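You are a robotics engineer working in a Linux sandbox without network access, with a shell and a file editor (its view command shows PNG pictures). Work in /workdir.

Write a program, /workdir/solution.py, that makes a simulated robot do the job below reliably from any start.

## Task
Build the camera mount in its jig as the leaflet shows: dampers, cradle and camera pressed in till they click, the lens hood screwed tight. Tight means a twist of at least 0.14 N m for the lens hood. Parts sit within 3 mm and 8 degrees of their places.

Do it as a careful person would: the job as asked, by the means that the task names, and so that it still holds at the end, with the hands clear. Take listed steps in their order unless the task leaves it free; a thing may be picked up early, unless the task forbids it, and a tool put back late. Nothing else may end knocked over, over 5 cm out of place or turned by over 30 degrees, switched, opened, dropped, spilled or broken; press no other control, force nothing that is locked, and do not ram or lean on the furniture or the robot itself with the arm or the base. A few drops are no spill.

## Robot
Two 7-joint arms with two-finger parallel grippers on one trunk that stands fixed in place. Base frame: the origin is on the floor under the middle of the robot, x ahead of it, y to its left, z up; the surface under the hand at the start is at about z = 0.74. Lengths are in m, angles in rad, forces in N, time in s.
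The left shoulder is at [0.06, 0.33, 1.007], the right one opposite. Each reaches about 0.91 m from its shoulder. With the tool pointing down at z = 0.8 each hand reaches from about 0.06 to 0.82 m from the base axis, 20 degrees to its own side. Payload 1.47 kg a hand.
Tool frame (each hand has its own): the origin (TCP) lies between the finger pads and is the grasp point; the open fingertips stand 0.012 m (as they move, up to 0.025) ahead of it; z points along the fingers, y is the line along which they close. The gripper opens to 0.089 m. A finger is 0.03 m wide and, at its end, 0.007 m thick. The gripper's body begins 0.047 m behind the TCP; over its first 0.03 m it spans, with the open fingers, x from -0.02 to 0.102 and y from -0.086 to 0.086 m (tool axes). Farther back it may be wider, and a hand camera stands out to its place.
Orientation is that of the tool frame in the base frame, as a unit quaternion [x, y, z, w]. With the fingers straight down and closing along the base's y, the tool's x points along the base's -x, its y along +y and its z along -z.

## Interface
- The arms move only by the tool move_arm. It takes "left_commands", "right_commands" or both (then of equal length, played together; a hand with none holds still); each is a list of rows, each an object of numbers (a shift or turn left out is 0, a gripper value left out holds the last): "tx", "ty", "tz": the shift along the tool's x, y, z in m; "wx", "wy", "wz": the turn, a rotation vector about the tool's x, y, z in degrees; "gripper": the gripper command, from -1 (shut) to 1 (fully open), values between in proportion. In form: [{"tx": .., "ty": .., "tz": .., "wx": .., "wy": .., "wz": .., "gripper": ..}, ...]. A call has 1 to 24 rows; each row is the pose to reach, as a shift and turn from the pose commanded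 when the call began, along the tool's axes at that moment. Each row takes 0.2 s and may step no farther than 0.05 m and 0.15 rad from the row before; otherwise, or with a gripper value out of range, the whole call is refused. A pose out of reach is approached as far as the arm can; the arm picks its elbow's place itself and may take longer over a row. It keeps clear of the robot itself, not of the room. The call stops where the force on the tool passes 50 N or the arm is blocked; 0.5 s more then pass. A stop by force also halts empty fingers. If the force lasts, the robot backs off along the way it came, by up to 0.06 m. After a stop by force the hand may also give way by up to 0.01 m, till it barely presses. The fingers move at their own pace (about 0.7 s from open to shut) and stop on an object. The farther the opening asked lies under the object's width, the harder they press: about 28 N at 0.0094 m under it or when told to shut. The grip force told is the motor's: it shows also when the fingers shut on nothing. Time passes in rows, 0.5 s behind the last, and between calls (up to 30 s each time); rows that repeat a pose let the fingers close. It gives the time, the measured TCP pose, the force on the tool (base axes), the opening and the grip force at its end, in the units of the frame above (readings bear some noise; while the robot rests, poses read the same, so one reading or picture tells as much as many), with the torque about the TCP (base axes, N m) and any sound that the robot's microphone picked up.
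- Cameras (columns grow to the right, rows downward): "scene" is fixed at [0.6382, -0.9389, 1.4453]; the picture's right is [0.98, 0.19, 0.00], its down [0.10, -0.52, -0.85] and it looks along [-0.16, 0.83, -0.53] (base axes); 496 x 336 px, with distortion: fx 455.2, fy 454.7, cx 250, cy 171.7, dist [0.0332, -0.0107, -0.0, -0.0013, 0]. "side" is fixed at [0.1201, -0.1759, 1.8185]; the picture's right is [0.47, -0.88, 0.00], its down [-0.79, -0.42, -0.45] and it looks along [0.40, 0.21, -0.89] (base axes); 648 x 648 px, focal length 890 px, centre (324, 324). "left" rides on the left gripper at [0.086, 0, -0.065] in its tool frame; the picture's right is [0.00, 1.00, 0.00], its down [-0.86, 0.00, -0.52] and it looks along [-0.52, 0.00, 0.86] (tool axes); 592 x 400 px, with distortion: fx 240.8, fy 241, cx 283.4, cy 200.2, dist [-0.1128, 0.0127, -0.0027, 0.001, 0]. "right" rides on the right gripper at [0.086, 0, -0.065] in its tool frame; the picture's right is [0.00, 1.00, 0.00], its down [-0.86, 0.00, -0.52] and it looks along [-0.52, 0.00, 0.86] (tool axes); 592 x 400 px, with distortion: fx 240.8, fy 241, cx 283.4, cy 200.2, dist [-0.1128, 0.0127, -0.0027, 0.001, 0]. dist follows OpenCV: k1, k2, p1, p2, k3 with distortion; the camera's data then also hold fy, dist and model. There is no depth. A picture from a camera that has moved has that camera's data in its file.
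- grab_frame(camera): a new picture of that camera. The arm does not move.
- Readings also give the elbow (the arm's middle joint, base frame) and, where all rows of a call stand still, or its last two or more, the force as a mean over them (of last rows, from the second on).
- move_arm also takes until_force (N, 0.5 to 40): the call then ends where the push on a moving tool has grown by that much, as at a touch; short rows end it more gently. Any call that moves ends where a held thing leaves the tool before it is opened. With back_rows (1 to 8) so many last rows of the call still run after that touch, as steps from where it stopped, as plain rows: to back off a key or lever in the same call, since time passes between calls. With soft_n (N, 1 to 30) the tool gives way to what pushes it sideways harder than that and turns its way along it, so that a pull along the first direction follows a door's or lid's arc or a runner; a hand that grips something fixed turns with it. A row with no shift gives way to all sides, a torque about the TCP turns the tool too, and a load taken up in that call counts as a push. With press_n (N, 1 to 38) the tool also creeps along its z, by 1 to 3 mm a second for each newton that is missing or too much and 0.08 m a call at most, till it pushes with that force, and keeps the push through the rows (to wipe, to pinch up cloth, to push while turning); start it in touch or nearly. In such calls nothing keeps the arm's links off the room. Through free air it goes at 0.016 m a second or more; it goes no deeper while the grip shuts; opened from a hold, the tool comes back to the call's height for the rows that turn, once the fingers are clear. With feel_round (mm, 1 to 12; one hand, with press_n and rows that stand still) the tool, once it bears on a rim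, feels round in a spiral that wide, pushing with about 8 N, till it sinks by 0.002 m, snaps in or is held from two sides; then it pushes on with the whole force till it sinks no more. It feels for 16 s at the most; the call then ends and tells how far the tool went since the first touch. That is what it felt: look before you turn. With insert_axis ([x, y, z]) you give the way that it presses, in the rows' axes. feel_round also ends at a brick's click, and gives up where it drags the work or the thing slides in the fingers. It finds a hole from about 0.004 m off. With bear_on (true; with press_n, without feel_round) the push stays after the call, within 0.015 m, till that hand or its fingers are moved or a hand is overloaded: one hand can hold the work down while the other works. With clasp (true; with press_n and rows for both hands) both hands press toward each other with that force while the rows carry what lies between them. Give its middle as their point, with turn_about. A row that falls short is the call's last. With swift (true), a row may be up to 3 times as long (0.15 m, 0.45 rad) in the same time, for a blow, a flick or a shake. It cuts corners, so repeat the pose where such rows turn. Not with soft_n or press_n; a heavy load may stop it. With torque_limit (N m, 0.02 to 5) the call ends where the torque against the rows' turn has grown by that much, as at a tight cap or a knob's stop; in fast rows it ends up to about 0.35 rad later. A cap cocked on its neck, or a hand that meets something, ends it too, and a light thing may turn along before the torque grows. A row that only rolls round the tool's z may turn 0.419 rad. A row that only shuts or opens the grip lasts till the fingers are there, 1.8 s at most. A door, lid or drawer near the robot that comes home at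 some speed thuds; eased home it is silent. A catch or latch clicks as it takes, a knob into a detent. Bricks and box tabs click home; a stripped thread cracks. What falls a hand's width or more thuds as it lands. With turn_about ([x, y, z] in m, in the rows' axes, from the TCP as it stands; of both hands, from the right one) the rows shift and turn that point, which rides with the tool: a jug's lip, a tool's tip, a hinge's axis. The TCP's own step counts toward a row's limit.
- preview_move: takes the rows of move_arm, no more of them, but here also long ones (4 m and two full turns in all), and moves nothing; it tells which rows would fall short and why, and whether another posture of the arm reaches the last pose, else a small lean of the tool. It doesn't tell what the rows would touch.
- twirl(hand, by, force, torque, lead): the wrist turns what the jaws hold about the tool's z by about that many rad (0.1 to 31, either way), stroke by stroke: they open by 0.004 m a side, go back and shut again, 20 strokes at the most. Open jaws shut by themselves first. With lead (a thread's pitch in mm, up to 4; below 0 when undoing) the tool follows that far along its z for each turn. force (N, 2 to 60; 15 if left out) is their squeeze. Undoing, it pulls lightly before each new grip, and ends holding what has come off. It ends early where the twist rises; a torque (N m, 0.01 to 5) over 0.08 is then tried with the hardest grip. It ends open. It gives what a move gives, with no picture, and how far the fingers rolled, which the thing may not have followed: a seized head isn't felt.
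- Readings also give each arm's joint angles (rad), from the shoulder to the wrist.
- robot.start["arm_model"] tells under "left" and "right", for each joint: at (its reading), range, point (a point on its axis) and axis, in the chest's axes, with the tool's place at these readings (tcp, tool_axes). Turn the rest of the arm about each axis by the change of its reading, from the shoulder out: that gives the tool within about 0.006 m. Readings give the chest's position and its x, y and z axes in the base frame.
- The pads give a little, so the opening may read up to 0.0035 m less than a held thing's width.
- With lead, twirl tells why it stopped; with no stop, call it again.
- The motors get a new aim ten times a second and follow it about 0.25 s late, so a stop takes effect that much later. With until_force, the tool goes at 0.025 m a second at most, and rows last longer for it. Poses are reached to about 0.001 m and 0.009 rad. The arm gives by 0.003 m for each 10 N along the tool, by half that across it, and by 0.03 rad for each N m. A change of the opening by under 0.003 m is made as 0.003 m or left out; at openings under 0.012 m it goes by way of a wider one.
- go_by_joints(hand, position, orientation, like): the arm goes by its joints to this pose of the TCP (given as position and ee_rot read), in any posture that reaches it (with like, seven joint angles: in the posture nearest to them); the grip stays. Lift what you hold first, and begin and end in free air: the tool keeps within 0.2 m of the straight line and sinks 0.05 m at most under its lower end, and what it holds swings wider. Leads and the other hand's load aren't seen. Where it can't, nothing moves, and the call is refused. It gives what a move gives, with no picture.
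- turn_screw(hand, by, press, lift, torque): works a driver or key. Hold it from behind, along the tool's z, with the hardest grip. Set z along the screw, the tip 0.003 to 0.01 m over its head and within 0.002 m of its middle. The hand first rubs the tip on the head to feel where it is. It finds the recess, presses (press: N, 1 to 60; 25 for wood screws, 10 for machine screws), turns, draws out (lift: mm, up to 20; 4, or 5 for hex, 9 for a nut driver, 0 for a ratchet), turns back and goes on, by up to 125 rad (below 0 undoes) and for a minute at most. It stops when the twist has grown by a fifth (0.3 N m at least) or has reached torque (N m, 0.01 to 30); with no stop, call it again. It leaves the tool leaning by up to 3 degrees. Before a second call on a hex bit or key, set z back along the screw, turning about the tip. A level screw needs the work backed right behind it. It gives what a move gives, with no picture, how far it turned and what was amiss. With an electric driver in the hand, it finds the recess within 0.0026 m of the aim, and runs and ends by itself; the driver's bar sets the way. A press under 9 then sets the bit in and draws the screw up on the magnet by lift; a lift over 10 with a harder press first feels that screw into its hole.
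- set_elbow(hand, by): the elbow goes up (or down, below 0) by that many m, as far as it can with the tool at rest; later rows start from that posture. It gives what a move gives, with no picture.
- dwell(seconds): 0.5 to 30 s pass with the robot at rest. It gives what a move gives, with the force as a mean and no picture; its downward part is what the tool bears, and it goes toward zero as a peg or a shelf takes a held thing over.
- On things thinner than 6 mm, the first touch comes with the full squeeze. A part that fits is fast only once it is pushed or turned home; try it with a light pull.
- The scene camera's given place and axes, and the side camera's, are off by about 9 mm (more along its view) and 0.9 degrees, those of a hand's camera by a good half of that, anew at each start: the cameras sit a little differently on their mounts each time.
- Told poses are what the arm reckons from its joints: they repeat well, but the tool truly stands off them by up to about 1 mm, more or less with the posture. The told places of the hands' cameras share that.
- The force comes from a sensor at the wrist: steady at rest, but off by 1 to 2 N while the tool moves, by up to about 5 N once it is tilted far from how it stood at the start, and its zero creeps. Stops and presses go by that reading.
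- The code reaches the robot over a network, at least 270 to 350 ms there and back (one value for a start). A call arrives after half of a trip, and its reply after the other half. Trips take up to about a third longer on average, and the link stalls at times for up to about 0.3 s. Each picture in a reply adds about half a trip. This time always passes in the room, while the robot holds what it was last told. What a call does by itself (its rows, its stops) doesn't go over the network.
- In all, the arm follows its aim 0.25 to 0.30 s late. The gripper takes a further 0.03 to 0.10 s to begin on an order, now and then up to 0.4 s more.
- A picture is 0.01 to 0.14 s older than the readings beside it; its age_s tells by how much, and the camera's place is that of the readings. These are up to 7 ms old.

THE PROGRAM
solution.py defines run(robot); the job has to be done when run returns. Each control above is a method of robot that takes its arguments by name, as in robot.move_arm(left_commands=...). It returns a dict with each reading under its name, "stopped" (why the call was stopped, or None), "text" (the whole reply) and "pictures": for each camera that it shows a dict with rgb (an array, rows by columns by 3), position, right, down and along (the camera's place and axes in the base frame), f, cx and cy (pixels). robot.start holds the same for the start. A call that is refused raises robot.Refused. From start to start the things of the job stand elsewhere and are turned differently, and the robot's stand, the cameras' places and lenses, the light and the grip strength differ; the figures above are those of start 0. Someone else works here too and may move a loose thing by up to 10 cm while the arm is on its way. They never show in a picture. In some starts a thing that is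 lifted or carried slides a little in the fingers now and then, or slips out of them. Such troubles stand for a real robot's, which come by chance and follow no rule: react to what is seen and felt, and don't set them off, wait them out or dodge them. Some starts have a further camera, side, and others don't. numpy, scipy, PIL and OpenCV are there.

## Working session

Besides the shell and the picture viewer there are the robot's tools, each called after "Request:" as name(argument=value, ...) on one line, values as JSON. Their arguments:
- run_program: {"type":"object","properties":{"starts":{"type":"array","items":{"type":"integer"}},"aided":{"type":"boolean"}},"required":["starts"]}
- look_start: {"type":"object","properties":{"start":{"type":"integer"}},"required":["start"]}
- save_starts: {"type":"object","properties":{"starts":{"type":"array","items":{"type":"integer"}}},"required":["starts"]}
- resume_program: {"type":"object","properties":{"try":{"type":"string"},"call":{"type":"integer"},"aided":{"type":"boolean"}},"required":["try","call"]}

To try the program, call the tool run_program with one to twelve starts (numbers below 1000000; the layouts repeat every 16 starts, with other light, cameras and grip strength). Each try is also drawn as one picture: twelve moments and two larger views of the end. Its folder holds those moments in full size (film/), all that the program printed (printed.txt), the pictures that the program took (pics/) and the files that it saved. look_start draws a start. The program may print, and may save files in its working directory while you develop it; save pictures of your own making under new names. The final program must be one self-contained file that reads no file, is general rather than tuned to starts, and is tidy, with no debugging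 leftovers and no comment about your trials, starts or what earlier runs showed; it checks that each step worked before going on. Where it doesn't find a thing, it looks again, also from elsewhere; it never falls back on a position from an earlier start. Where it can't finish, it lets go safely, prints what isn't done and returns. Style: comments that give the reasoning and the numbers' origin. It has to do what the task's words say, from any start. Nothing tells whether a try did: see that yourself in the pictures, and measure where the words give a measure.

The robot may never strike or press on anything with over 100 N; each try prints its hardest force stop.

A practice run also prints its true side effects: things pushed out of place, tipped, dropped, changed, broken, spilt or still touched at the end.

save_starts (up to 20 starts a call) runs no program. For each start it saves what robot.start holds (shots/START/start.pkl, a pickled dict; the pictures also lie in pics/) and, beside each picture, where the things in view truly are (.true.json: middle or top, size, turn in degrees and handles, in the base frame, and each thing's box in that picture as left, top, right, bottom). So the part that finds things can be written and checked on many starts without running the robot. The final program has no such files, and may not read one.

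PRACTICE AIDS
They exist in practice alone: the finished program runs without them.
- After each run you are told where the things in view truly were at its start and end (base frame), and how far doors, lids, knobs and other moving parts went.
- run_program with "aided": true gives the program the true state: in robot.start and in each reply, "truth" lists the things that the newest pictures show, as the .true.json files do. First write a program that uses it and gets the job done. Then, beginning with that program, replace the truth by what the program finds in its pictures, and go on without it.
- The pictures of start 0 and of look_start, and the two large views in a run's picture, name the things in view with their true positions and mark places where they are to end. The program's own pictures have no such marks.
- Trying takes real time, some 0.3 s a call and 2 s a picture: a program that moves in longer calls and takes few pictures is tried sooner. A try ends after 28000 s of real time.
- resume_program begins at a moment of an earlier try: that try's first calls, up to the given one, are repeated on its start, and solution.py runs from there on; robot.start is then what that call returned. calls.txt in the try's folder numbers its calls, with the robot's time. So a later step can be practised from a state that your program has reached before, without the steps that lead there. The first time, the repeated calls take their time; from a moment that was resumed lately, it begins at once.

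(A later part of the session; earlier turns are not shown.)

View /workdir/tmp/a.png

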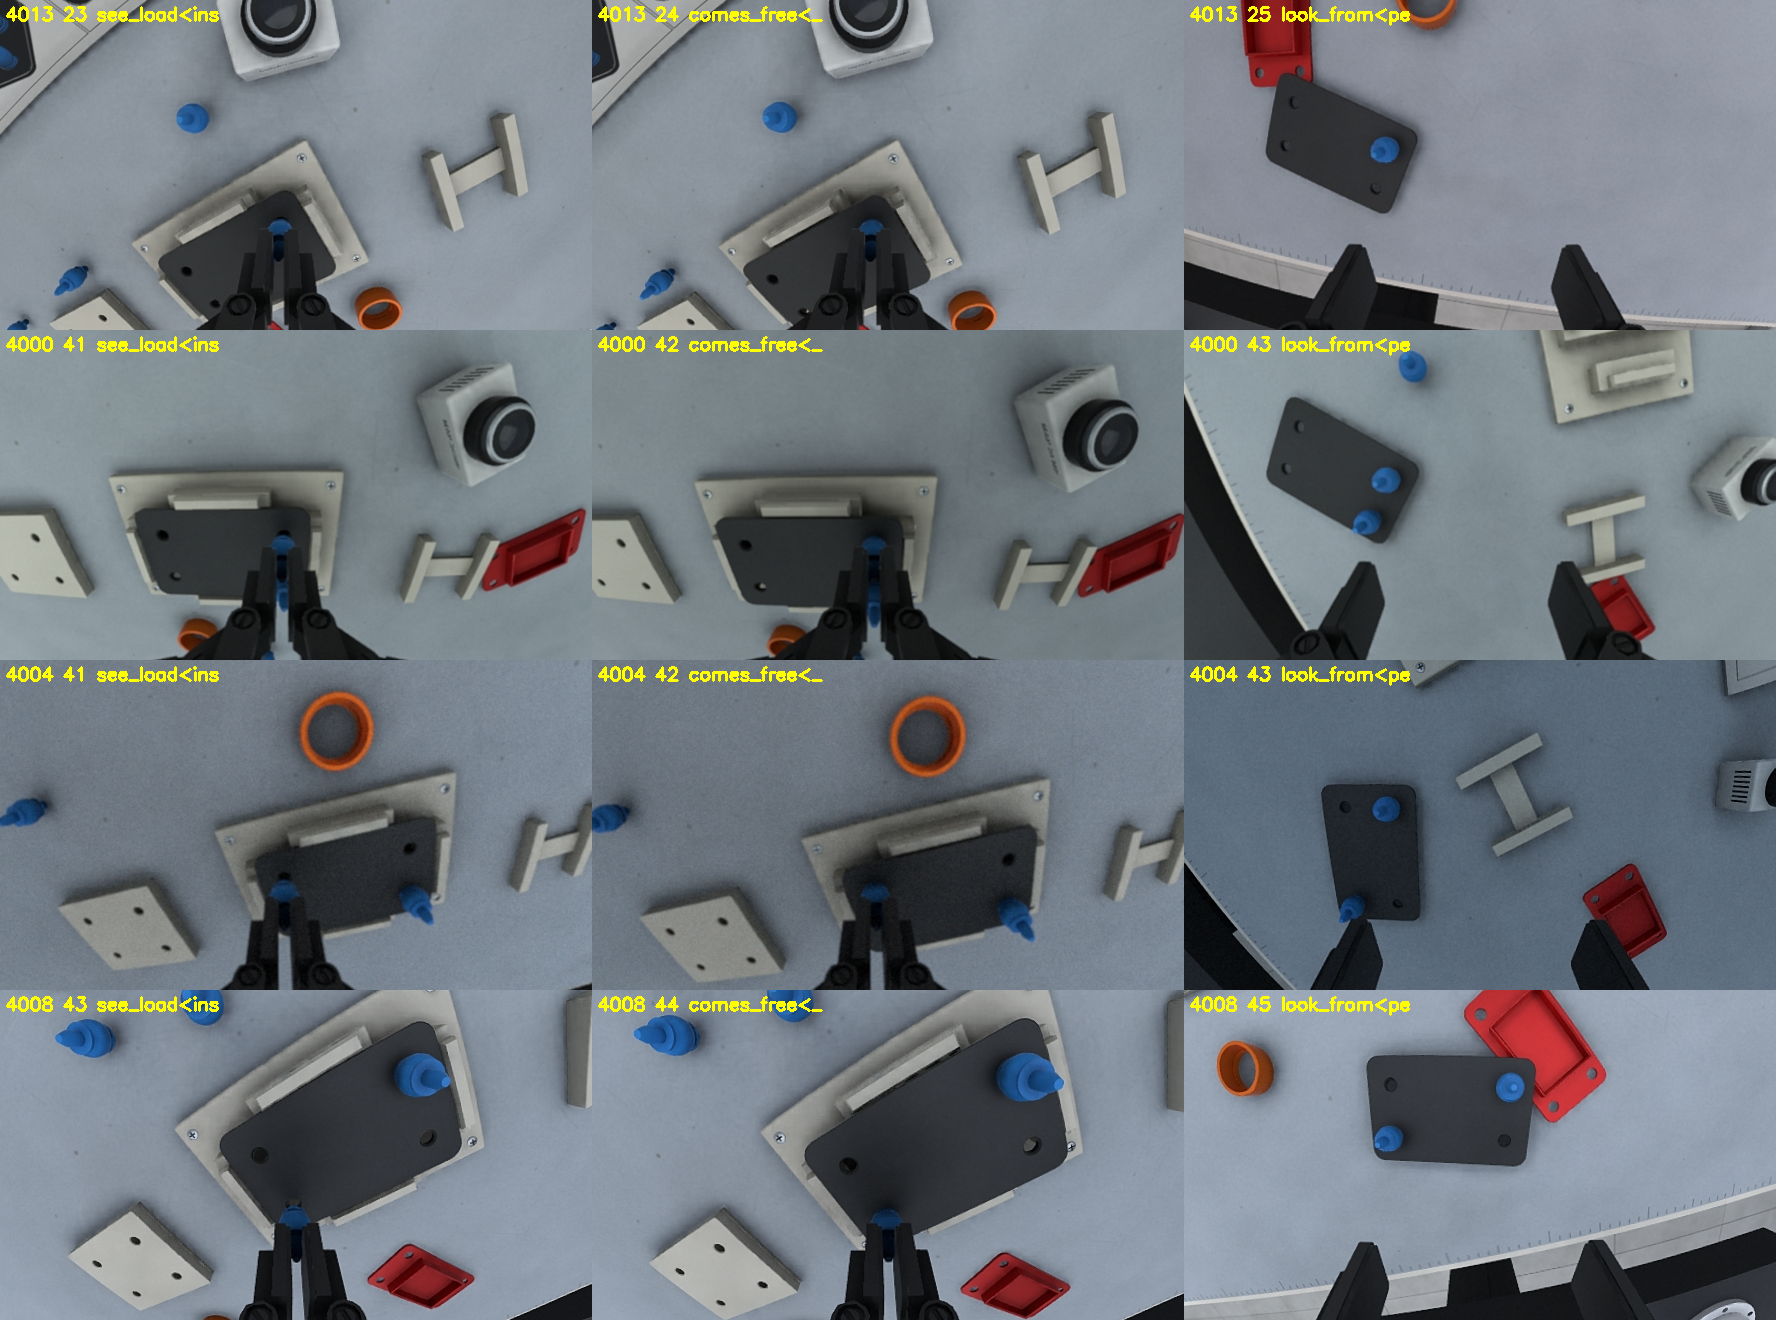

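```bash
cd /workdir && ls && wc -l dev/p*.py && cat build.sh && cat dev/p5_job.py
```

```text
__pycache__
bak039
build.sh
dev
dev_019
dev_020
dev_025
dev_032
final_036.py
final_039.py
mont.py
pics
runs
shots
solution.py
start0
summ.py
tmp
tr.sh
   110 dev/p0_head.py
   209 dev/p1_arm.py
    81 dev/p1b_shapes.py
   211 dev/p2_view.py
   132 dev/p3_table.py
   247 dev/p4_parts.py
   768 dev/p5_job.py
    77 dev/p6_dbg.py
    84 dev/plansim.py
    11 dev/probe10.py
    23 dev/probe11.py
    25 dev/probe2.py
    25 dev/probe3.py
    38 dev/probe4.py
    21 dev/probe5.py
    21 dev/probe6.py
    24 dev/probe7.py
    23 dev/probe8.py
    30 dev/probe9.py
    51 dev/probe_lib.py
    12 dev/pv.py
  2223 total
#!/bin/bash
# build.sh dev | final
cd /workdir/dev
cat p0_head.py p1_arm.py p1b_shapes.py p2_view.py p3_table.py p4_parts.py p5_job.py > ../solution.py
[ "$1" = dev ] && cat p6_dbg.py >> ../solution.py
python3 -m py_compile ../solution.py && wc -l ../solution.py


# ---------------------------------------------------------------- getting about

CLEAR = 62 * MM                         # over the table; the tallest loose thing, the camera, has 52 mm


@dataclass(eq=False)
class Hold:
    """An arm's grasp on a part at `place`: in the base frame while planning, in the tool frame once held."""
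    arm: Arm
    kind: Kind
    grasp: Grasp
    place: np.ndarray
    cost: float = 0.0
    seat: np.ndarray = None

    @property
    def tool(self):
        return self.place @ self.grasp.tool


def cheapest(holds):
    return min(filter(None, holds), key=lambda hold: hold.cost, default=None)


def way_out(T):
    """The steepest direction in which the pads slide along a part's sides."""
    return unit(UP - T[:3, 1] * T[2, 1])


def flat_distance(a, b):
    return np.linalg.norm(a[:2] - b[:2])


class Bench:
    """The arms at the table: what is known to stand there, and how they get about and look."""

    def __init__(self, robot):
        self.arms = {name: Arm(robot, name) for name in SIDE}
        self.refused = robot.Refused
        self.table = Table()
        self.leaflet = self.plate = None
        self.jig = None                 # the plate's pose at the calibration
        self.measured_by = None         # the arm in whose reckoning the plate's pose is; they differ by 1 mm
        self.fitted = []                # (kind, seat) of the parts that are in
        self.unclicked = None           # the seat of the last of them, if it went in without a click
        self.leads = None               # for each kind, where loose parts were seen; None if that is out of date
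        self.screwed, self.tight = 0, False             # the lens hood's turn so far (rad), and its state
        self.setbacks = 0

    def built(self, kinds=KINDS):
        """The fitted parts' pieces, in the plate's frame."""
        return [piece for kind, seat in self.fitted if kind in kinds for piece in moved(seat, kind.solid)]

    def open_seats(self, kind):
        return [seat for seat in kind.seats if not any(seat is taken for _, taken in self.fitted)]

    def known(self):
        return moved(self.leaflet, LEAFLET) + moved(self.plate, JIG + self.built())

    def update_table(self, leaflet_error=4):
        self.table.set_solids(moved(self.leaflet, leaflet_steps(leaflet_error)) + moved(self.plate, JIG + self.built()))

    # -- travel

    def body(self, arm):
        """Points all over a hand and its load, in the tool frame."""
        points = hand_skin(round(arm.gap / MM))
        if arm.load:
            points = np.vstack([points, apply(arm.load.place, skin(arm.load.kind.solid, 4 * MM))])
        return points

    def passable(self, arm, stops, room):
        """Whether straight legs between the stops stay in reach and keep as much room as their ends have.

        Of an arm that has strayed from its easy postures it is only asked that it ends in one.
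        """
        roll, strayed = arm.joints[6], arm.posture(stops[0]) is None
        for A, B in zip(stops, stops[1:]):
            if np.allclose(A, B):
                continue
            q, turn, needed = arm.posture(B), arm.turn_between(A, roll, B), min(room(A), room(B))
            n = 4 * int(1 + max(np.linalg.norm(B[:3, 3] - A[:3, 3]) / 0.06, abs(turn) / 30))
            path = [between(A, B, turn, i / n) for i in range(1, n + 1)]
            if any(room(T) < needed for T in path[:-1]):
                return False
            if not strayed and any(arm.posture(T) is None for T in path[3::4]):
                return False
            roll = roll if q is None else q[6]
        return arm.posture(stops[-1]) is not None

    def travel(self, arm, goal):
        """Up, over and down to a pose; higher or nearer to the robot where the straight way isn't free."""
        body = self.body(arm)

        def room(T):
            return min(self.table.room(apply(T, body)), 9)

        def raised(T, height, back=0.0):
            rise = max(0, self.table.level + height - apply(T, body)[:, 2].min())
            return shifted(T, [-np.clip(T[0, 3] - 0.42, 0, back), 0, rise])

        def above(T):                   # nothing overhangs, so straight up is always free
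            options = [shifted(raised(T, CLEAR), UP * rise) for rise in np.arange(0, 0.08, 0.01)]
            options.sort(key=lambda T: -room(T))
            return next((T for T in options if arm.posture(T) is not None), raised(T, CLEAR))

        start = arm.tool
        first, last = above(start), above(goal)
        for needed, height, back in itertools.product((9, 2), (CLEAR, 0.09, 0.13, 0.18, 0.3), (0, 0.05, 0.12, 0.25)):
            stops = [first, raised(first, height, back), raised(last, height, back), last]
            if min(room(stops[1]), room(stops[2])) >= needed and self.passable(arm, stops, room):
                break
        else:
            raise Setback(f"the {arm.name} hand has no free way")
        for previous, stop in zip([start] + stops, stops + [goal]):
            if not np.allclose(previous, stop, atol=0.3 * MM):
                arm.line(stop)
            if stop is stops[2]:
                arm.lift_elbow()

    def park(self, arm):
        """Out to its own side, high over the table, with the elbow up again."""
        if not arm.parked:
            goal = pose((0.42, arm.side * 0.66, 1.08), attitude(180 + arm.side * 40))
            # By its joints the tool may stray 0.2 m, so first it has to be well off the leaflet and the table.
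            if arm.tool[2, 3] < self.table.level + 0.2 or arm.tool[0, 3] > 0.55:
                self.travel(arm, goal)
            arm.by_joints(goal)
            arm.parked = True

    def use(self, arm):
        """Make way for an arm by parking the other."""
        self.park(self.arms[OTHER[arm.name]])
        return arm

    # -- looking

    def can_look(self, arm, T, target):
        """Whether a pose is in reach and clear of all things, and nothing tall stands in its line of sight."""
        points = apply(T, np.vstack([self.body(arm), hand_skin(round(FULL_GAP / MM))]))
        sight = np.linspace(target, (T @ arm.mount)[:3, 3], 30)[6:]
        return (points[:, 2].min() > self.table.level + CLEAR - 5 * MM and self.table.room(points) >= 12
                and self.table.room(sight[sight[:, 2] > self.table.level + CLEAR]) > 0 and arm.posture(T) is not None)

    def look_from(self, arm, poses):
        views = []
        for T in poses:
            self.travel(self.use(arm), T)
            if arm.gap < 0.08:
                arm.grip(FULL_GAP)                      # open fingers hide the least
            views.append(arm.look())
        return views

    def peek(self, target, arms=None, again=0):
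        """Two close pictures of a spot, 0.12 m apart and as steep as can be; other ones after each setback."""
        turns = np.roll((0, -30, 30, -60, 60), -self.setbacks - again).tolist() + [-90, 90, -130, 130]
        for arm in arms or sorted(self.arms.values(), key=lambda arm: flat_distance(arm.shoulder, target)):
            for (pitch, distance, above), turn in itertools.product(
                    ((12, 0.18, 12), (25, 0.18, 12), (35, 0.18, 16), (15, 0.23, 12), (40, 0.24, 20)), turns):
                yaw = 180 + arm.bearing(pose(target)) + turn
                poses = [arm.viewpoint(target, yaw, pitch, distance, above, aside) for aside in (-0.06, 0.06)]
                if all(self.can_look(arm, T, target) for T in poses):
                    return self.look_from(arm, poses)
        return []

    def survey(self):
        """Four pictures with each hand from 0.43 m up, well over the leaflet; other ones after each setback.

        They show each spot that a hand can reach at least twice, unhidden by the fingers.
        """
        views, shift = [], wrap(self.setbacks, 3) * 0.04
        aims = ((0.55, 0.3, 30), (0.38, 0.26, 18), (0.36, 0.06, 15), (0.58, 0.06, 34))          # x, y and pitch
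        for arm in self.arms.values():
            views += self.look_from(arm, [arm.viewpoint(np.array([x + shift / 2, arm.side * y + shift, 0.74]),
                                                        180 + 300 * shift, pitch, 0.43, 0) for x, y, pitch in aims])
        return views

    def sighted(self, kind, views):
        """Where views show loose parts of a kind; first those that fell onto the jig, since they are in the way."""
        floor = np.where(self.table.solid > 0, self.table.solid + 2.5, 12 if kind is CAMERAS else -6) * MM
        floor[~self.table.top] = np.inf
        points = [point for point in sightings(kind, views, self.table.level, moved(self.leaflet, LEAFLET))
                  if point[2] > self.table.level + floor[tuple(cell_of(point))]]
        return sorted(points, key=lambda point: self.table.solid[tuple(cell_of(point))] == 0)

    def take_stock(self, views, close=()):
        """Note the loose parts and all things' heights from a survey; closer pictures help to sight the parts."""
        self.leads = {kind: self.sighted(kind, [*views, *close]) for kind in KINDS}
        self.table.note(views, self.known())
        # A camera that has fallen on its side shows no lens to know it by.
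        bulky = sorted(self.table.bulky_things(), key=lambda at: flat_distance(at, self.plate[:3, 3]))
        self.leads[CAMERAS] += bulky[:1]

    def calibrate(self, arm, plate):
        """Fit the camera's place on the hand to five pictures from all round the plate; returns its pose too."""
        target, poses = plate[:3, 3], []
        for turn, first in ((-125, (0, 0.22, 18)), (-70, (20, 0.18, 7)), (0, (30, 0.2, 7)),
                            (60, (-5, 0.2, 12)), (125, (15, 0.19, 2))):
            options = (arm.viewpoint(target, 180 + arm.bearing(plate) + arm.side * turn * share, *how)
                       for share in (1, 0.8, 0.6)
                       for how in (first, (-15, 0.2, 18), (10, 0.2, 7), (20, 0.2, 7), (30, 0.21, 7), (35, 0.23, 16)))
            poses += itertools.islice((T for T in options if self.can_look(arm, T, target)), 1)
        views, share = self.look_from(arm, poses), 0
        # The told place may be 10 mm off, which shows twice from opposite sides: 25 pixels.  So the
        # whole outline is caught first; then only the corners count, which the clamps leave free.
        for reach, hiding in ((36, []), (8, CLAMPS)) if len(views) > 2 else ():
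            plate, share = fit([("dark", PLATE, hiding)], views, plate, (10, 10, 10, 0.01, 0.01, 5),
                               reach=reach, calibrate=True)
        if share < 0.6:
            arm.mount = arm.told_mount
            raise Setback(f"the {arm.name} camera could not be calibrated on the plate")
        return plate, views

    def get_bearings(self):
        """Find the leaflet and the plate, calibrate both cameras, and note where all else lies."""
        for arm in self.arms.values():
            self.park(arm)
        views, table = self.survey(), self.table
        table.find_top(views)
        # The leaflet shows pale for 80 mm and more behind its foot; a row of fixtures has gaps within that.
        leaflet = table.find_rectangle(views, "pale", 0, [], (0, 0.08, 0.21), (-0.02, 0.04, 0.235), range(-45, 46, 3))
        self.leaflet, share = fit([("pale", LEAFLET, [])], views, leaflet, (15, 15, 0.01, 0.01, 0.01, 4), reach=12)
        if share < 0.2:
            raise Setback("the leaflet was not found")
        self.plate = table.find_rectangle(views, "dark", PLATE_HEIGHT, moved(self.leaflet, LEAFLET),
                                          (-0.061, 0.061, 0.039), (-0.069, 0.069, 0.047), range(0, 180, 5))
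        self.update_table(leaflet_error=18)             # till the cameras are calibrated
        heights, close = [], []
        for arm in reversed(self.arms.values()):
            self.plate, pictures = self.calibrate(arm, self.plate)
            heights.append(self.plate[2, 3])
            close += pictures
        self.table.level = np.mean(heights) - PLATE_HEIGHT
        self.leaflet[2, 3] = self.table.level
        self.leaflet = fit([("pale", LEAFLET, [])], views, self.leaflet, (15, 15, 0.01, 0.01, 0.01, 4), reach=8)[0]
        self.update_table()
        self.take_stock(views, close)
        self.jig, self.measured_by = self.plate, arm

    def find(self, kind):
        """The pose of a loose part of that kind, with the things round it entered in the table."""
        leads, followed = self.leads[kind], 0
        while leads:
            lead = leads.pop(0)
            views = self.peek(lead)
            if not views:
                continue
            points = sorted(self.sighted(kind, views), key=lambda point: flat_distance(point, lead))
            for point in [point for point in points[:1] if flat_distance(point, lead) < 0.03] + [lead]:
                P = measure(kind, views, point, self.table.level)
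                if P is not None and not any(np.linalg.norm(P[:3, 3] - (self.plate @ seat)[:3, 3]) < 0.01
                                             for _, seat in self.fitted):
                    self.table.note(views, self.known(), P[:3, 3], moved(P, kind.solid))
                    leads.append(P[:3, 3])              # at the back: after a setback, another comes first
                    return P
            if followed < 3:                            # it may have been moved
                leads[:0] = [point for point in points if flat_distance(point, lead) >= 0.03
                             and all(flat_distance(point, other) > 0.02 for other in leads)][:1]
                followed += 1
        self.leads = None
        raise Setback(f"no loose {kind.name} was where it had been seen")

    def landmarks(self):
        """The layers by which the assembly is measured: the dampers that are in, later the cradle.

        Unlike the dark parts, they can't be taken for a shadow.
        """
        lead = DAMPERS if self.open_seats(CRADLES) else CRADLES
        return [(lead.colour, moved(seat, lead.solid), self.built(KINDS[2:]))
                for kind, seat in self.fitted if kind is lead]

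    def plate_edge(self):
< truncated lines 323-530 >
...the load till it is felt to touch, and let go."""
        if hold is None:
            raise Setback("there is no free place on the table")
        arm = hold.arm
        self.travel(arm, shifted(hold.place @ inv(arm.load.place), UP * CLEAR))
        arm.line(shifted(hold.place @ inv(arm.load.place), UP * 0.025))
        arm.feel(-UP * 0.03, 1.4 * MM)
        self.let_go(arm)
        self.leads[hold.kind].insert(0, hold.place[:3, 3])
        self.table.enter(moved(hold.place, hold.kind.solid))

    def put_away(self, arm):
        """Set the load down in the open, however it now sits in the fingers."""
        self.set_down(self.resting_place(arm, arm.load.kind, replace(arm.load.grasp, tool=inv(arm.load.place))))

    def shift(self, kind, P, endings=None):
        """Take a part to a resting place; tells whether a hand could get at it."""
        picks = [self.hold(arm, kind, grasp, P) for arm in self.arms.values() for grasp in kind.grasps]
        for pick in sorted(filter(None, picks), key=lambda pick: pick.cost)[:4]:
            place = self.resting_place(pick.arm, kind, pick.grasp, endings)
            if place:
                self.pick(pick)
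                self.set_down(place)
                return True
        return False

    def drag(self, P):
        """Draw a damper that has rolled against something 30 mm into the open; tells whether a hand could.

        Fingertips 14 mm apart cage its ball from above.  They meet it 6 mm over its middle, just
        higher than the fixtures, and feel their way there from 3 mm above.
        """
        ball, clearance, drags = apply(P, UP * BALL * MM), self.table.clearance(), []
        for arm, yaw, lean, across, sign in itertools.product(self.arms.values(), range(0, 360, 15), (0, 15),
                                                              (0, 9, -9), (1, -1)):
            R = about("z", arm.bearing(P)) @ about("y", -lean) @ attitude(yaw)          # leaning, it reaches farther
            T = pose(ball + UP * 9 * MM - R @ [across * MM, 0, fingertip(14 * MM)], R)
            path = np.linspace(0, sign * 0.03 * unit(R[:, 1] * [1, 1, 0]), 4)
            if (all(self.table.room(apply(shifted(T, by), hand_skin(14))) for by in path)
                    and all(arm.posture(shifted(T, by)) is not None for by in (path[-1], UP * CLEAR))):
                gain = clearance[tuple(cell_of(ball + path).T)].mean() / MM
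                cost = arm.strain(T) + (lean + abs(across)) / 3 - gain
                drags.append((Hold(arm, DAMPERS, Grasp(inv(P) @ T, 0, 14 * MM, 0, "shift"), P, cost), path[-1]))
        if drags:
            hold, way = min(drags, key=lambda drag: drag[0].cost)
            self.close_in(hold)
            hold.arm.feel(-UP * 6 * MM, 1 * MM)
            hold.arm.unhindered(hold.arm.nudge(way))
            self.leads[DAMPERS].insert(0, self.leads[DAMPERS].pop() + way)
        return bool(drags)

    def make_room(self, spot):
        """Take away the nearest loose part that is within a hand's reach (90 mm) of a spot."""
        distance, kind, i = min(((flat_distance(lead, spot), kind, i) for kind in KINDS
                                 for i, lead in enumerate(self.leads[kind]) if flat_distance(lead, spot) > 0.015),
                                key=lambda entry: entry[0], default=(1, None, None))
        if distance < 0.09:
            self.leads[kind].insert(0, self.leads[kind].pop(i))
            self.shift(kind, self.find(kind))

    def hand_over(self, giver):
        """Pass the load to the other hand, which takes it by its top and has its own camera below, out of the way.

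        For a damper that is held by its ball the hands lean 45 degrees toward each other.  For a
        part that is held by its foot they lie level, and their fingers pass each other.
        """
        kind, taker = giver.load.kind, self.arms[OTHER[giver.name]]
        grasp, hand = kind.grasps[0], hand_skin(round(kind.grasps[0].opening / MM))
        lean, heights = (45, (0.11, 0.14, 0.26)) if kind is DAMPERS else (90, (0.2, 0.26))
        for best, x, height, heading in itertools.product((-1, -2), (0.46, 0.5, 0.42), heights, (0, 15, -15, 30, -30)):
            taking = pose((x, 0, self.table.level + height), attitude(-taker.side * 90 + heading, -lean))
            D = taking @ inv(grasp.tool)
            giving = sorted((D @ turn @ inv(giver.load.place) for turn in kind.turns),
                            key=lambda T: T[:3, 2] @ taking[:3, 0] if kind is DAMPERS else T[0, 0])[best]
            stations = [taking @ pose((0, y, z)) for y, z in ((0, -0.14), (-0.04, -0.05), (0.04, -0.05), (0, 0))]
            stops = [(giver, giving), (giver, giving @ pose((0, 0, -0.1)))] + [(taker, T) for T in stations]
            if all(arm.posture(T) is not None and self.table.room(apply(T, hand)) >= 9 for arm, T in stops):
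                break
        else:
            raise Setback("the hands have no place to meet")
        self.travel(giver, giving)
        taker.grip(grasp.opening)
        self.travel(taker, stations[0])
        try:
            D = giver.tool @ inv(giving) @ D
            views = []
            for T in stations[1:3]:
                taker.line(T, 0.02)
                views.append(taker.look())
                views[-1].fingers += moved(giver.tool, fingers(giver.gap)[:2])
            D, share = fit(kind.layers, views, D, (3, 3, 3, 6, 6, 0.01), D[:3, :3], reach=10)
            if share < 0.6 * kind.sure:
                raise Setback(f"the {kind.name} is not seen in the fingers")
            taker.line(D @ grasp.tool @ pose((0, 0, -0.045)), 0.02)
            if taker.feel(taker.tool[:3, 2] * 0.045):
                raise Setback("the hands touched")
            taker.settle(D @ grasp.tool)
            self.seize(taker, kind, grasp)
        except Setback:
            taker.grip(grasp.opening)
            taker.line(taker.tool @ pose((0, 0, -0.14)), 0.02)
            self.park(taker)
            raise
        self.let_go(giver)
        giver.line(giver.tool @ pose((0, 0, -0.1)), 0.02)
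        self.park(giver)
        return taker

    def press(self, arm, unloaded, goal_height, limit):
        """Push the load down till it clicks or the force reaches the limit, then take the push off.

        Returns how far over its goal it stood.  In its lead-in a part stops 1 to 3 mm short;
        if it bears 7 N more than 5 mm short, it is on the rim.  The arm gives like a spring
        (1.3 N/mm) and slides outward as it does, so each step leans 0.3 toward the shoulder,
        and it yields 0.25 mm to each newton felt from the side.
        """
        start, sent = arm.tool[:3, 3], np.zeros(3)
        inward = unit((arm.shoulder - start) * [1, 1, 0])
        for _ in range(25):
            push, short = arm.force - unloaded, (arm.tool @ arm.load.place)[2, 3] - goal_height
            if arm.clicked or push[2] > (min(limit, 7) if short > 5 * MM else limit):
                break
            step = (0.3 * inward * (push[2] > 1) - UP) * 3 * MM + 0.25 * MM * push * [1, 1, 0]
            sent += step
            arm.unhindered(arm.nudge(step))
        arm.nudge(0.95 * (arm.tool[:3, 3] - start - sent), 4 * MM)
        return short

    def comes_free(self, arm, seat):
        """Lift the load by 5 mm, less than the jig's clamps are high, and see that the plate stays down."""
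        arm.settle(shifted(arm.tool, UP * 5 * MM))
        view = arm.look()
        view.fingers += moved(view.tool @ arm.load.place, arm.load.kind.solid)
        plate, share = fit(self.landmarks() + self.plate_edge(), [view], self.plate, (0.5, 0.5, 3, 1, 1, 0.3))
        return share < 0.6 or ((plate - self.plate) @ seat)[2, 3] < 2.5 * MM

    def insert(self, arm):
        """Put the load in a free seat; if none is in reach with this grasp, on the table to be gripped anew."""
        load, kind = arm.load, arm.load.kind
        hold = self.hold_at_seat(arm, kind, load.grasp)
        if hold is None:
            return self.put_away(arm)
        seat, height = inv(self.plate) @ hold.place, hold.place[2, 3]

        def over_rim(by):
            return shifted(self.plate @ seat @ inv(load.place), UP * (kind.lead_in + by))

        self.travel(arm, over_rim(0.03))
        arm.clicked, unloaded = False, arm.force
        self.see_load(arm)
        arm.line(over_rim(0.005), 0.012)
        drift = self.drift(self.see_load(arm))
        arm.settle(shifted(over_rim(0.005), drift))
        arm.feel(-UP * (kind.lead_in + 0.007), 1.3 * MM)
        if self.press(arm, unloaded, height, kind.push) > 5 * MM and not arm.clicked:       # it bears on the rim
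            arm.rows([np.eye(4)] * 3, press_n=10, feel_round=3.5, insert_axis=(arm.tool[:3, :3].T @ -UP).tolist())
            self.press(arm, unloaded, height, kind.push)
        if not arm.clicked and kind is not HOODS:       # the hood is only set on its thread
            # A part that comes free is gripped anew, since the push may have swung it.  One that doesn't
            # is wedged in its hole: lifted farther it would carry the plate off, so it gets the hardest push.
            if self.comes_free(arm, seat):
                raise Setback(f"the {kind.name} did not click")
            self.press(arm, unloaded, np.inf, CRADLES.push)
        self.let_go(arm)
        self.fitted.append((kind, hold.seat))
        self.unclicked = None if arm.clicked else hold.seat
        self.update_table()
        self.inspect(arm)

    def mount(self, kind):
        """Fit one part; one that can't be fitted from where it lies is first set down in the open."""
        P = self.find(kind)
        endings = {(arm, grasp): self.hold_at_seat(arm, kind, grasp)
                   for arm in self.arms.values() for grasp in kind.grasps if grasp.use == "fit"}
        pick = self.plan(kind, P, endings)
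        if pick:
            fitter = self.arms[OTHER[pick.arm.name]] if pick.grasp.use == "pass" else pick.arm
            if fitter is not self.measured_by:
                self.inspect(fitter)
            self.pick(pick)
            self.insert(self.hand_over(pick.arm) if pick.grasp.use == "pass" else pick.arm)
        elif not (self.shift(kind, P, endings) or kind is DAMPERS and self.drag(P)):
            self.table.enter(moved(P, kind.solid))
            self.make_room(P[:3, 3])
            raise Setback(f"no hand can get at the {kind.name}")

    def screw(self):
        """Screw the hood down its thread (0.8 mm a turn, 3 turns) and measure the twist that it then holds.

        The strokes keep to the middle of the wrist's range, since at its ends the elbow would
        swing round: 150 degrees each, so that eight do it.  A twist that rises within the first
        two turns is no sign that the hood is home.
        """
        seat = HOODS.seats[0]
        hold = cheapest(self.hold(arm, HOODS, HOODS.grasps[0], self.plate @ seat) for arm in self.arms.values())
        if hold is None:
            raise Setback("no hand can stand upright over the hood")
        arm = hold.arm
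        if arm is not self.measured_by:
            self.inspect(arm)
        self.close_in(hold)
        for _ in range(12):
            arm.line(pose(np.r_[self.plate[:2, 3], arm.tool[2, 3]], attitude(180 + arm.bearing(self.plate) + 75)))
            stopped = arm.call("twirl", hand=arm.name, by=np.radians(150), force=15, torque=0.18, lead=0.8)
            arm.unhindered(stopped, "twist")
            self.screwed += arm.reply["fingers rolled"]
            if stopped:
                break
        if self.screwed < 4 * np.pi or not stopped:     # it is cocked, or hasn't taken: off with it, to begin anew
            self.screwed = 0
            if "come off" in str(arm.call("twirl", hand=arm.name, by=-8 * np.pi, force=40, lead=-0.8)):
                self.vacate(seat)
                self.seize(arm, HOODS, hold.grasp)
            raise Setback("the lens hood did not run down its thread")
        self.seize(arm, HOODS, hold.grasp)
        unloaded = arm.read("torque")[2]
        for _ in range(25):
            arm.unhindered(arm.rows([pose(rotation=about("z", 0.6))] * 3))      # up to 0.15 N m more each time
            twist = abs(arm.read("torque")[2] - unloaded)
            if twist > 0.185:                           # the 0.14 asked for, and twice the sensor's noise
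                break
        self.let_go(arm)
        if twist <= 0.185:
            raise Setback("the lens hood is not tight")
        self.tight = True
        if arm.popped:
            self.inspect(arm)

    def recover(self):
        """After a setback: set down what is still held, open the fingers, and see where a lost part fell."""
        for arm in self.arms.values():
            if not arm.parked:
                arm.call("dwell", seconds=0.5)          # for fresh readings
                if arm.load and arm.gap < 3 * MM:
                    arm.load, self.leads = None, None
                if arm.load:
                    self.put_away(arm)
                elif arm.read("grip_force") > 5:
                    arm.grip(arm.gap + 0.014)

    def withdraw(self, arm):
        """Get the hand clear; a part for which no free place was reached is lowered onto what is below."""
        if arm.load:
            arm.feel(-UP * 0.15)
            self.let_go(arm)
        self.park(arm)

    def undone(self):
        return ([f"{len(self.open_seats(kind))} x {kind.name} not fitted" for kind in KINDS if self.open_seats(kind)]
                + ["the lens hood is not tight"] * (not self.tight))

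    def advance(self):
        """Do the next thing that is to be done."""
        missing = [kind for kind in KINDS if self.open_seats(kind)]
        if self.jig is None:
            self.get_bearings()
        elif self.leads is None:
            self.take_stock(self.survey())
        elif missing:
            self.mount(missing[0])
        else:
            self.screw()

    def attempt(self, step, *arguments):
        """Run a step and tell whether it worked; unreadable pictures show up as errors in the arithmetic."""
        try:
            step(*arguments)
        except (Setback, self.refused, ValueError, cv2.error) as trouble:
            print("Setback:", trouble)
            self.setbacks, self.measured_by = self.setbacks + 1, None
            return False
        return True


def run(robot):
    """Go step by step, recover after each setback, and give up only when many steps bring no part in."""
    job, well = Job(robot), True
    for step in itertools.count():
        if well and not job.undone() or step > 24 + 6 * len(job.fitted):        # a smooth job takes nine steps
            break
        well = job.attempt(job.advance if well else job.recover)
    if not well:
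        job.attempt(job.recover)
    for arm in job.arms.values():
        if not job.attempt(job.withdraw, arm):
            job.attempt(job.withdraw, arm)
    print("Not done: " + "; ".join(job.undone()) if job.undone() else "The camera mount is built.")
```

```bash
cd /workdir && sed -n 245,470p dev/p5_job.py
```

```text
        while leads:
            lead = leads.pop(0)
            views = self.peek(lead)
            if not views:
                continue
            points = sorted(self.sighted(kind, views), key=lambda point: flat_distance(point, lead))
            for point in [point for point in points[:1] if flat_distance(point, lead) < 0.03] + [lead]:
                P = measure(kind, views, point, self.table.level)
                if P is not None and not any(np.linalg.norm(P[:3, 3] - (self.plate @ seat)[:3, 3]) < 0.01
                                             for _, seat in self.fitted):
                    self.table.note(views, self.known(), P[:3, 3], moved(P, kind.solid))
                    leads.append(P[:3, 3])              # at the back: after a setback, another comes first
                    return P
            if followed < 3:                            # it may have been moved
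                leads[:0] = [point for point in points if flat_distance(point, lead) >= 0.03
                             and all(flat_distance(point, other) > 0.02 for other in leads)][:1]
                followed += 1
        self.leads = None
        raise Setback(f"no loose {kind.name} was where it had been seen")

    def landmarks(self):
        """The layers by which the assembly is measured: the dampers that are in, later the cradle.

        Unlike the dark parts, they can't be taken for a shadow.
        """
        lead = DAMPERS if self.open_seats(CRADLES) else CRADLES
        return [(lead.colour, moved(seat, lead.solid), self.built(KINDS[2:]))
                for kind, seat in self.fitted if kind is lead]

    def plate_edge(self):
        """One more such layer, till the cradle shades it."""
        return [("dark", PLATE, CLAMPS + self.built())] if self.open_seats(CRADLES) else []

    def remeasure(self, views):
        """Fit the plate's pose anew, within the 1 mm of play that it has in the jig and the arms' own errors."""
        layers = self.landmarks() + self.plate_edge()
        plate, share = fit(layers, views, self.plate, (1.5, 1.5, 0.5, 0.01, 0.01, 1), reach=5)
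        if share < 0.7 or not near(plate, self.jig, 4 * MM, 2):
            return False
        self.plate = plate
        self.update_table()
        return True

    def drift(self, view):
        """How far off its measured place the assembly shows in one picture: the arm's error varies with its posture."""
        if self.landmarks():
            plate, share = fit(self.landmarks(), [view], self.plate, (0.5, 0.5, 0.01, 0.01, 0.01, 0.01), reach=4)
            if share > 0.7 and near(plate, self.plate, 1.5 * MM, 1):
                return (plate - self.plate)[:3, 3]
            if share < 0.2 and not self.open_seats(DAMPERS):        # fewer dampers may all be hidden by the hand
                raise Setback("the assembly is not in its jig")
        return np.zeros(3)

    def in_seat(self, kind, seat, views):
        """Whether a part is within 5 mm and 10 degrees of its seat; from there a hood centres itself when turned."""
        S = self.plate @ seat
        P, share = fit(kind.layers, views, S, (2, 2, 2, 3, 3, 3), reach=6)
        return share > 0.6 * kind.sure and angle(P[:3, 2], UP) < 10 and np.linalg.norm((P - S)[:3, 3]) < 5 * MM

    def inspect(self, arm):
        """Measure the assembly anew, and see that a part which may be loose is in its seat.

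        That is one which has neither clicked nor been turned.  Any other is fast unless it was heard
        to pop out, and must not be pulled at: the plate would come out of the jig with it.
        """
        popped = any(each.popped for each in self.arms.values())
        doubted = [(kind, seat) for kind, seat in self.fitted
                   if kind is self.fitted[-1][0] and (popped or seat is self.unclicked and not self.screwed)]
        target = self.plate[:3, 3] + UP * max([seat[2, 3] / 2 for _, seat in self.fitted], default=0)
        measured, self.measured_by = False, arm
        for again in range(3):
            views = self.peek(target, [arm], again)
            if not views:
                return
            measured = measured or self.remeasure(views)
            doubted = [(kind, seat) for kind, seat in doubted if not self.in_seat(kind, seat, views)]
            if measured and not doubted:
                break
        if not measured:                                # a fallen part may hide it; only a clear fit elsewhere counts
            plate, share = fit(self.landmarks() + self.plate_edge(), views, self.plate, (10, 10, 4, 3, 3, 8), reach=24)
            if share > 0.6 and not near(plate, self.jig, 5 * MM, 4):
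                raise Setback("the assembly is not in its jig")
        for kind, seat in doubted:
            self.vacate(seat)
            self.leads[kind].insert(0, apply(self.plate, seat[:3, 3]))
        if doubted:
            raise Setback(f"the {doubted[0][0].name} is not in its seat")

    def vacate(self, seat):
        self.fitted = [part for part in self.fitted if part[1] is not seat]
        self.screwed, self.tight = 0, False
        self.update_table()


# ---------------------------------------------------------------- the job

class Job(Bench):
    """Choosing grasps, and handling the parts."""

    # -- planning

    def hold(self, arm, kind, grasp, P):
        """The easiest of the ways, alike for the part, in which an arm can have a grasp on it at P.

        Little room costs (10 at 2 mm), and so do fingers that close aslant, since they tend to tip the part.
        """
        hand, options = hand_skin(round(grasp.opening / MM)), []
        for turn in kind.turns:
            T = P @ turn @ grasp.tool
            if angle(T[:3, 2], -UP) < 63 and arm.stretch(T) < 0.72:
                room = min(self.table.room(apply(shifted(T, rise * way_out(T)), hand)) for rise in (0, 0.02))
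                if room:
                    cost = grasp.cost + arm.strain(T) + 20 / room + 12 * abs(T[2, 1])
                    options.append(Hold(arm, kind, grasp, P @ turn, cost))
        lift = np.clip(self.table.level + CLEAR - lowest(kind, P), kind.lead_in + 0.03, CLEAR)
        return next((hold for hold in sorted(options, key=lambda hold: hold.cost)
                     if all(arm.posture(shifted(hold.tool, rise * UP)) is not None for rise in (0, lift))), None)

    def hold_at_seat(self, arm, kind, grasp):
        """The easiest way for an arm to have a grasp on a part that sits in one of the free seats."""
        holds = []
        for seat in self.open_seats(kind):
            hold = self.hold(arm, kind, grasp, self.plate @ seat)
            if hold:
                hold.seat = seat
                holds.append(hold)
        return cheapest(holds)

    def plan(self, kind, P, endings):
        """The best pick of a part at P from which it can be fitted, by that hand or after a hand-over."""
        picks = []
        for arm, grasp in itertools.product(self.arms.values(), kind.grasps):
            ending = endings.get((arm, grasp))
            if grasp.use == "pass":
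                ending = endings[self.arms[OTHER[arm.name]], kind.grasps[0]]
            pick = (ending or grasp.use == "pass") and self.hold(arm, kind, grasp, P)
            if pick:
                pick.cost += ending.cost if ending else 30      # the taker has to stand it on the table first
                picks.append(pick)
        return cheapest(picks)

    def resting_place(self, arm, kind, grasp, endings=None):
        """A hold that sets the part down in the open; with `endings`, so that it can be fitted from there."""
        size = max(np.linalg.norm(piece, axis=1).max() for piece in kind.solid)
        spots = sorted(GRID[::10, ::10][self.table.clearance()[::10, ::10] > size + 0.025],
                       key=lambda spot: flat_distance(spot, np.array([0.5, 0])))        # in easy reach of both hands
        for spot in spots[self.setbacks % 4 * 10:][:60:3]:                              # others after a setback
            holds = [self.hold(arm, kind, grasp, on_table(kind, spot, R, self.table.level))
                     for R in kind.posed(-grasp.tool[2, 2]).rests]
            for hold in sorted(filter(None, holds), key=lambda hold: hold.cost)[:12:3]:
                if endings is None or self.plan(kind, hold.place, endings):
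                    return hold
        return None

    # -- handling

    def sight(self, arm, kind, P, spread):
        """Correct a resting part's pose by one picture."""
        P, share = fit(kind.posed(P[2, 2]).layers, [arm.look()], P, (spread, spread, 0.01, 0.01, 0.01, spread),
                       reach=3 + 2 * spread)
        if share < kind.sure - 0.22:                    # from the fingers' place less of it shows clearly
            raise Setback(f"the {kind.name} is not where it was")
        return P

    def close_in(self, hold):
        """Bring the open fingers round a part, with a look from above and one from there."""
        arm, kind, grasp = hold.arm, hold.kind, hold.grasp
        top = max(self.table.level + CLEAR, max(piece[:, 2].max() for piece in moved(hold.place, kind.solid)) + 0.012)
        out = way_out(hold.tool) * (top - apply(hold.tool, hand_skin(round(grasp.opening / MM)))[:, 2].min())
        self.travel(self.use(arm), shifted(hold.tool, out + UP * 0.005))
        arm.grip(grasp.opening)
        hold.place = self.sight(arm, kind, hold.place, 3)
        arm.settle(shifted(hold.tool, out))
        if arm.feel(-out, 2.5 * MM):
            raise Setback(f"the fingers met something on the way to the {kind.name}")
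        hold.place = self.sight(arm, kind, hold.place, 1)
        arm.settle(hold.tool)

    def seize(self, arm, kind, grasp):
        """Shut the fingers; the gap tells whether they have the part as planned, within the pads' give."""
        arm.grip(0)
        if abs(arm.gap - grasp.gap) > 2.5 * MM:
            raise Setback(f"the fingers missed the {kind.name}")
        arm.load = Hold(arm, kind, grasp, inv(grasp.tool))

    def pick(self, hold):
        kind = hold.kind
        self.close_in(hold)
        self.seize(hold.arm, kind, hold.grasp)
        self.leads[kind] = [lead for lead in self.leads[kind] if flat_distance(lead, hold.place[:3, 3]) > 0.012]
        if kind is CRADLES:
            self.unhook(hold.arm, hold.place)

    def unhook(self, arm, P):
        """Level a cradle that fell with a hole over a stem; aslant it would jam there and lift the plate."""
        holes = [apply(P, np.r_[seat[:2, 3], -5 * MM]) for seat in DAMPERS.seats]
        hooked = [hole for hole, seat in itertools.product(holes, DAMPERS.seats)
                  if flat_distance(hole, apply(self.plate, seat[:3, 3])) < 6 * MM]
        if hooked:
            pivot = max(hooked, key=lambda hole: hole[2])
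            arm.line(pose(pivot, swing(P[:3, 2], UP)) @ pose(-pivot) @ arm.tool, 4 * MM)

    def let_go(self, arm):
        opening, arm.load = arm.load.grasp.opening, None
        arm.grip(opening)

    def see_load(self, arm):
        """Measure the part in the fingers, where it may have slid down; returns the picture.

        Too little of it shows to tell a swing from a slide.  The flat pads keep it from swinging
        unless it is pushed, so the fit is only free along the way that its weight pulls it.
        """
        load, kind, view = arm.load, arm.load.kind, arm.look()
        if abs(arm.gap - load.grasp.gap) > 3 * MM:
            raise Setback(f"the {kind.name} has slipped")
        # Over the dark assembly the camera's body is told by its lightness; a damper's stem is in the fingers' shade.
        layers = [("light" if name == "pale" else name, *rest) for name, *rest in kind.layers]
        layers = [("blue", DAMPER[:-1], DAMPER[-1:])] if kind is DAMPERS else layers
        gripped, closing, out = view.tool @ load.place, view.tool[:3, 1], way_out(view.tool)
        P, share = None, 0
        for slid in (0, 3, 6, 10):
            tried = fit(layers, [view], shifted(gripped, -out * slid * MM), (0.4, 0.3, 1, 0.1, 0.7, 0.1),
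                        np.c_[np.cross(closing, out), closing, out], 4)
            if P is None or tried[1] > share + 0.1:
                P, share = tried
            if share > 0.9 * kind.sure:
```

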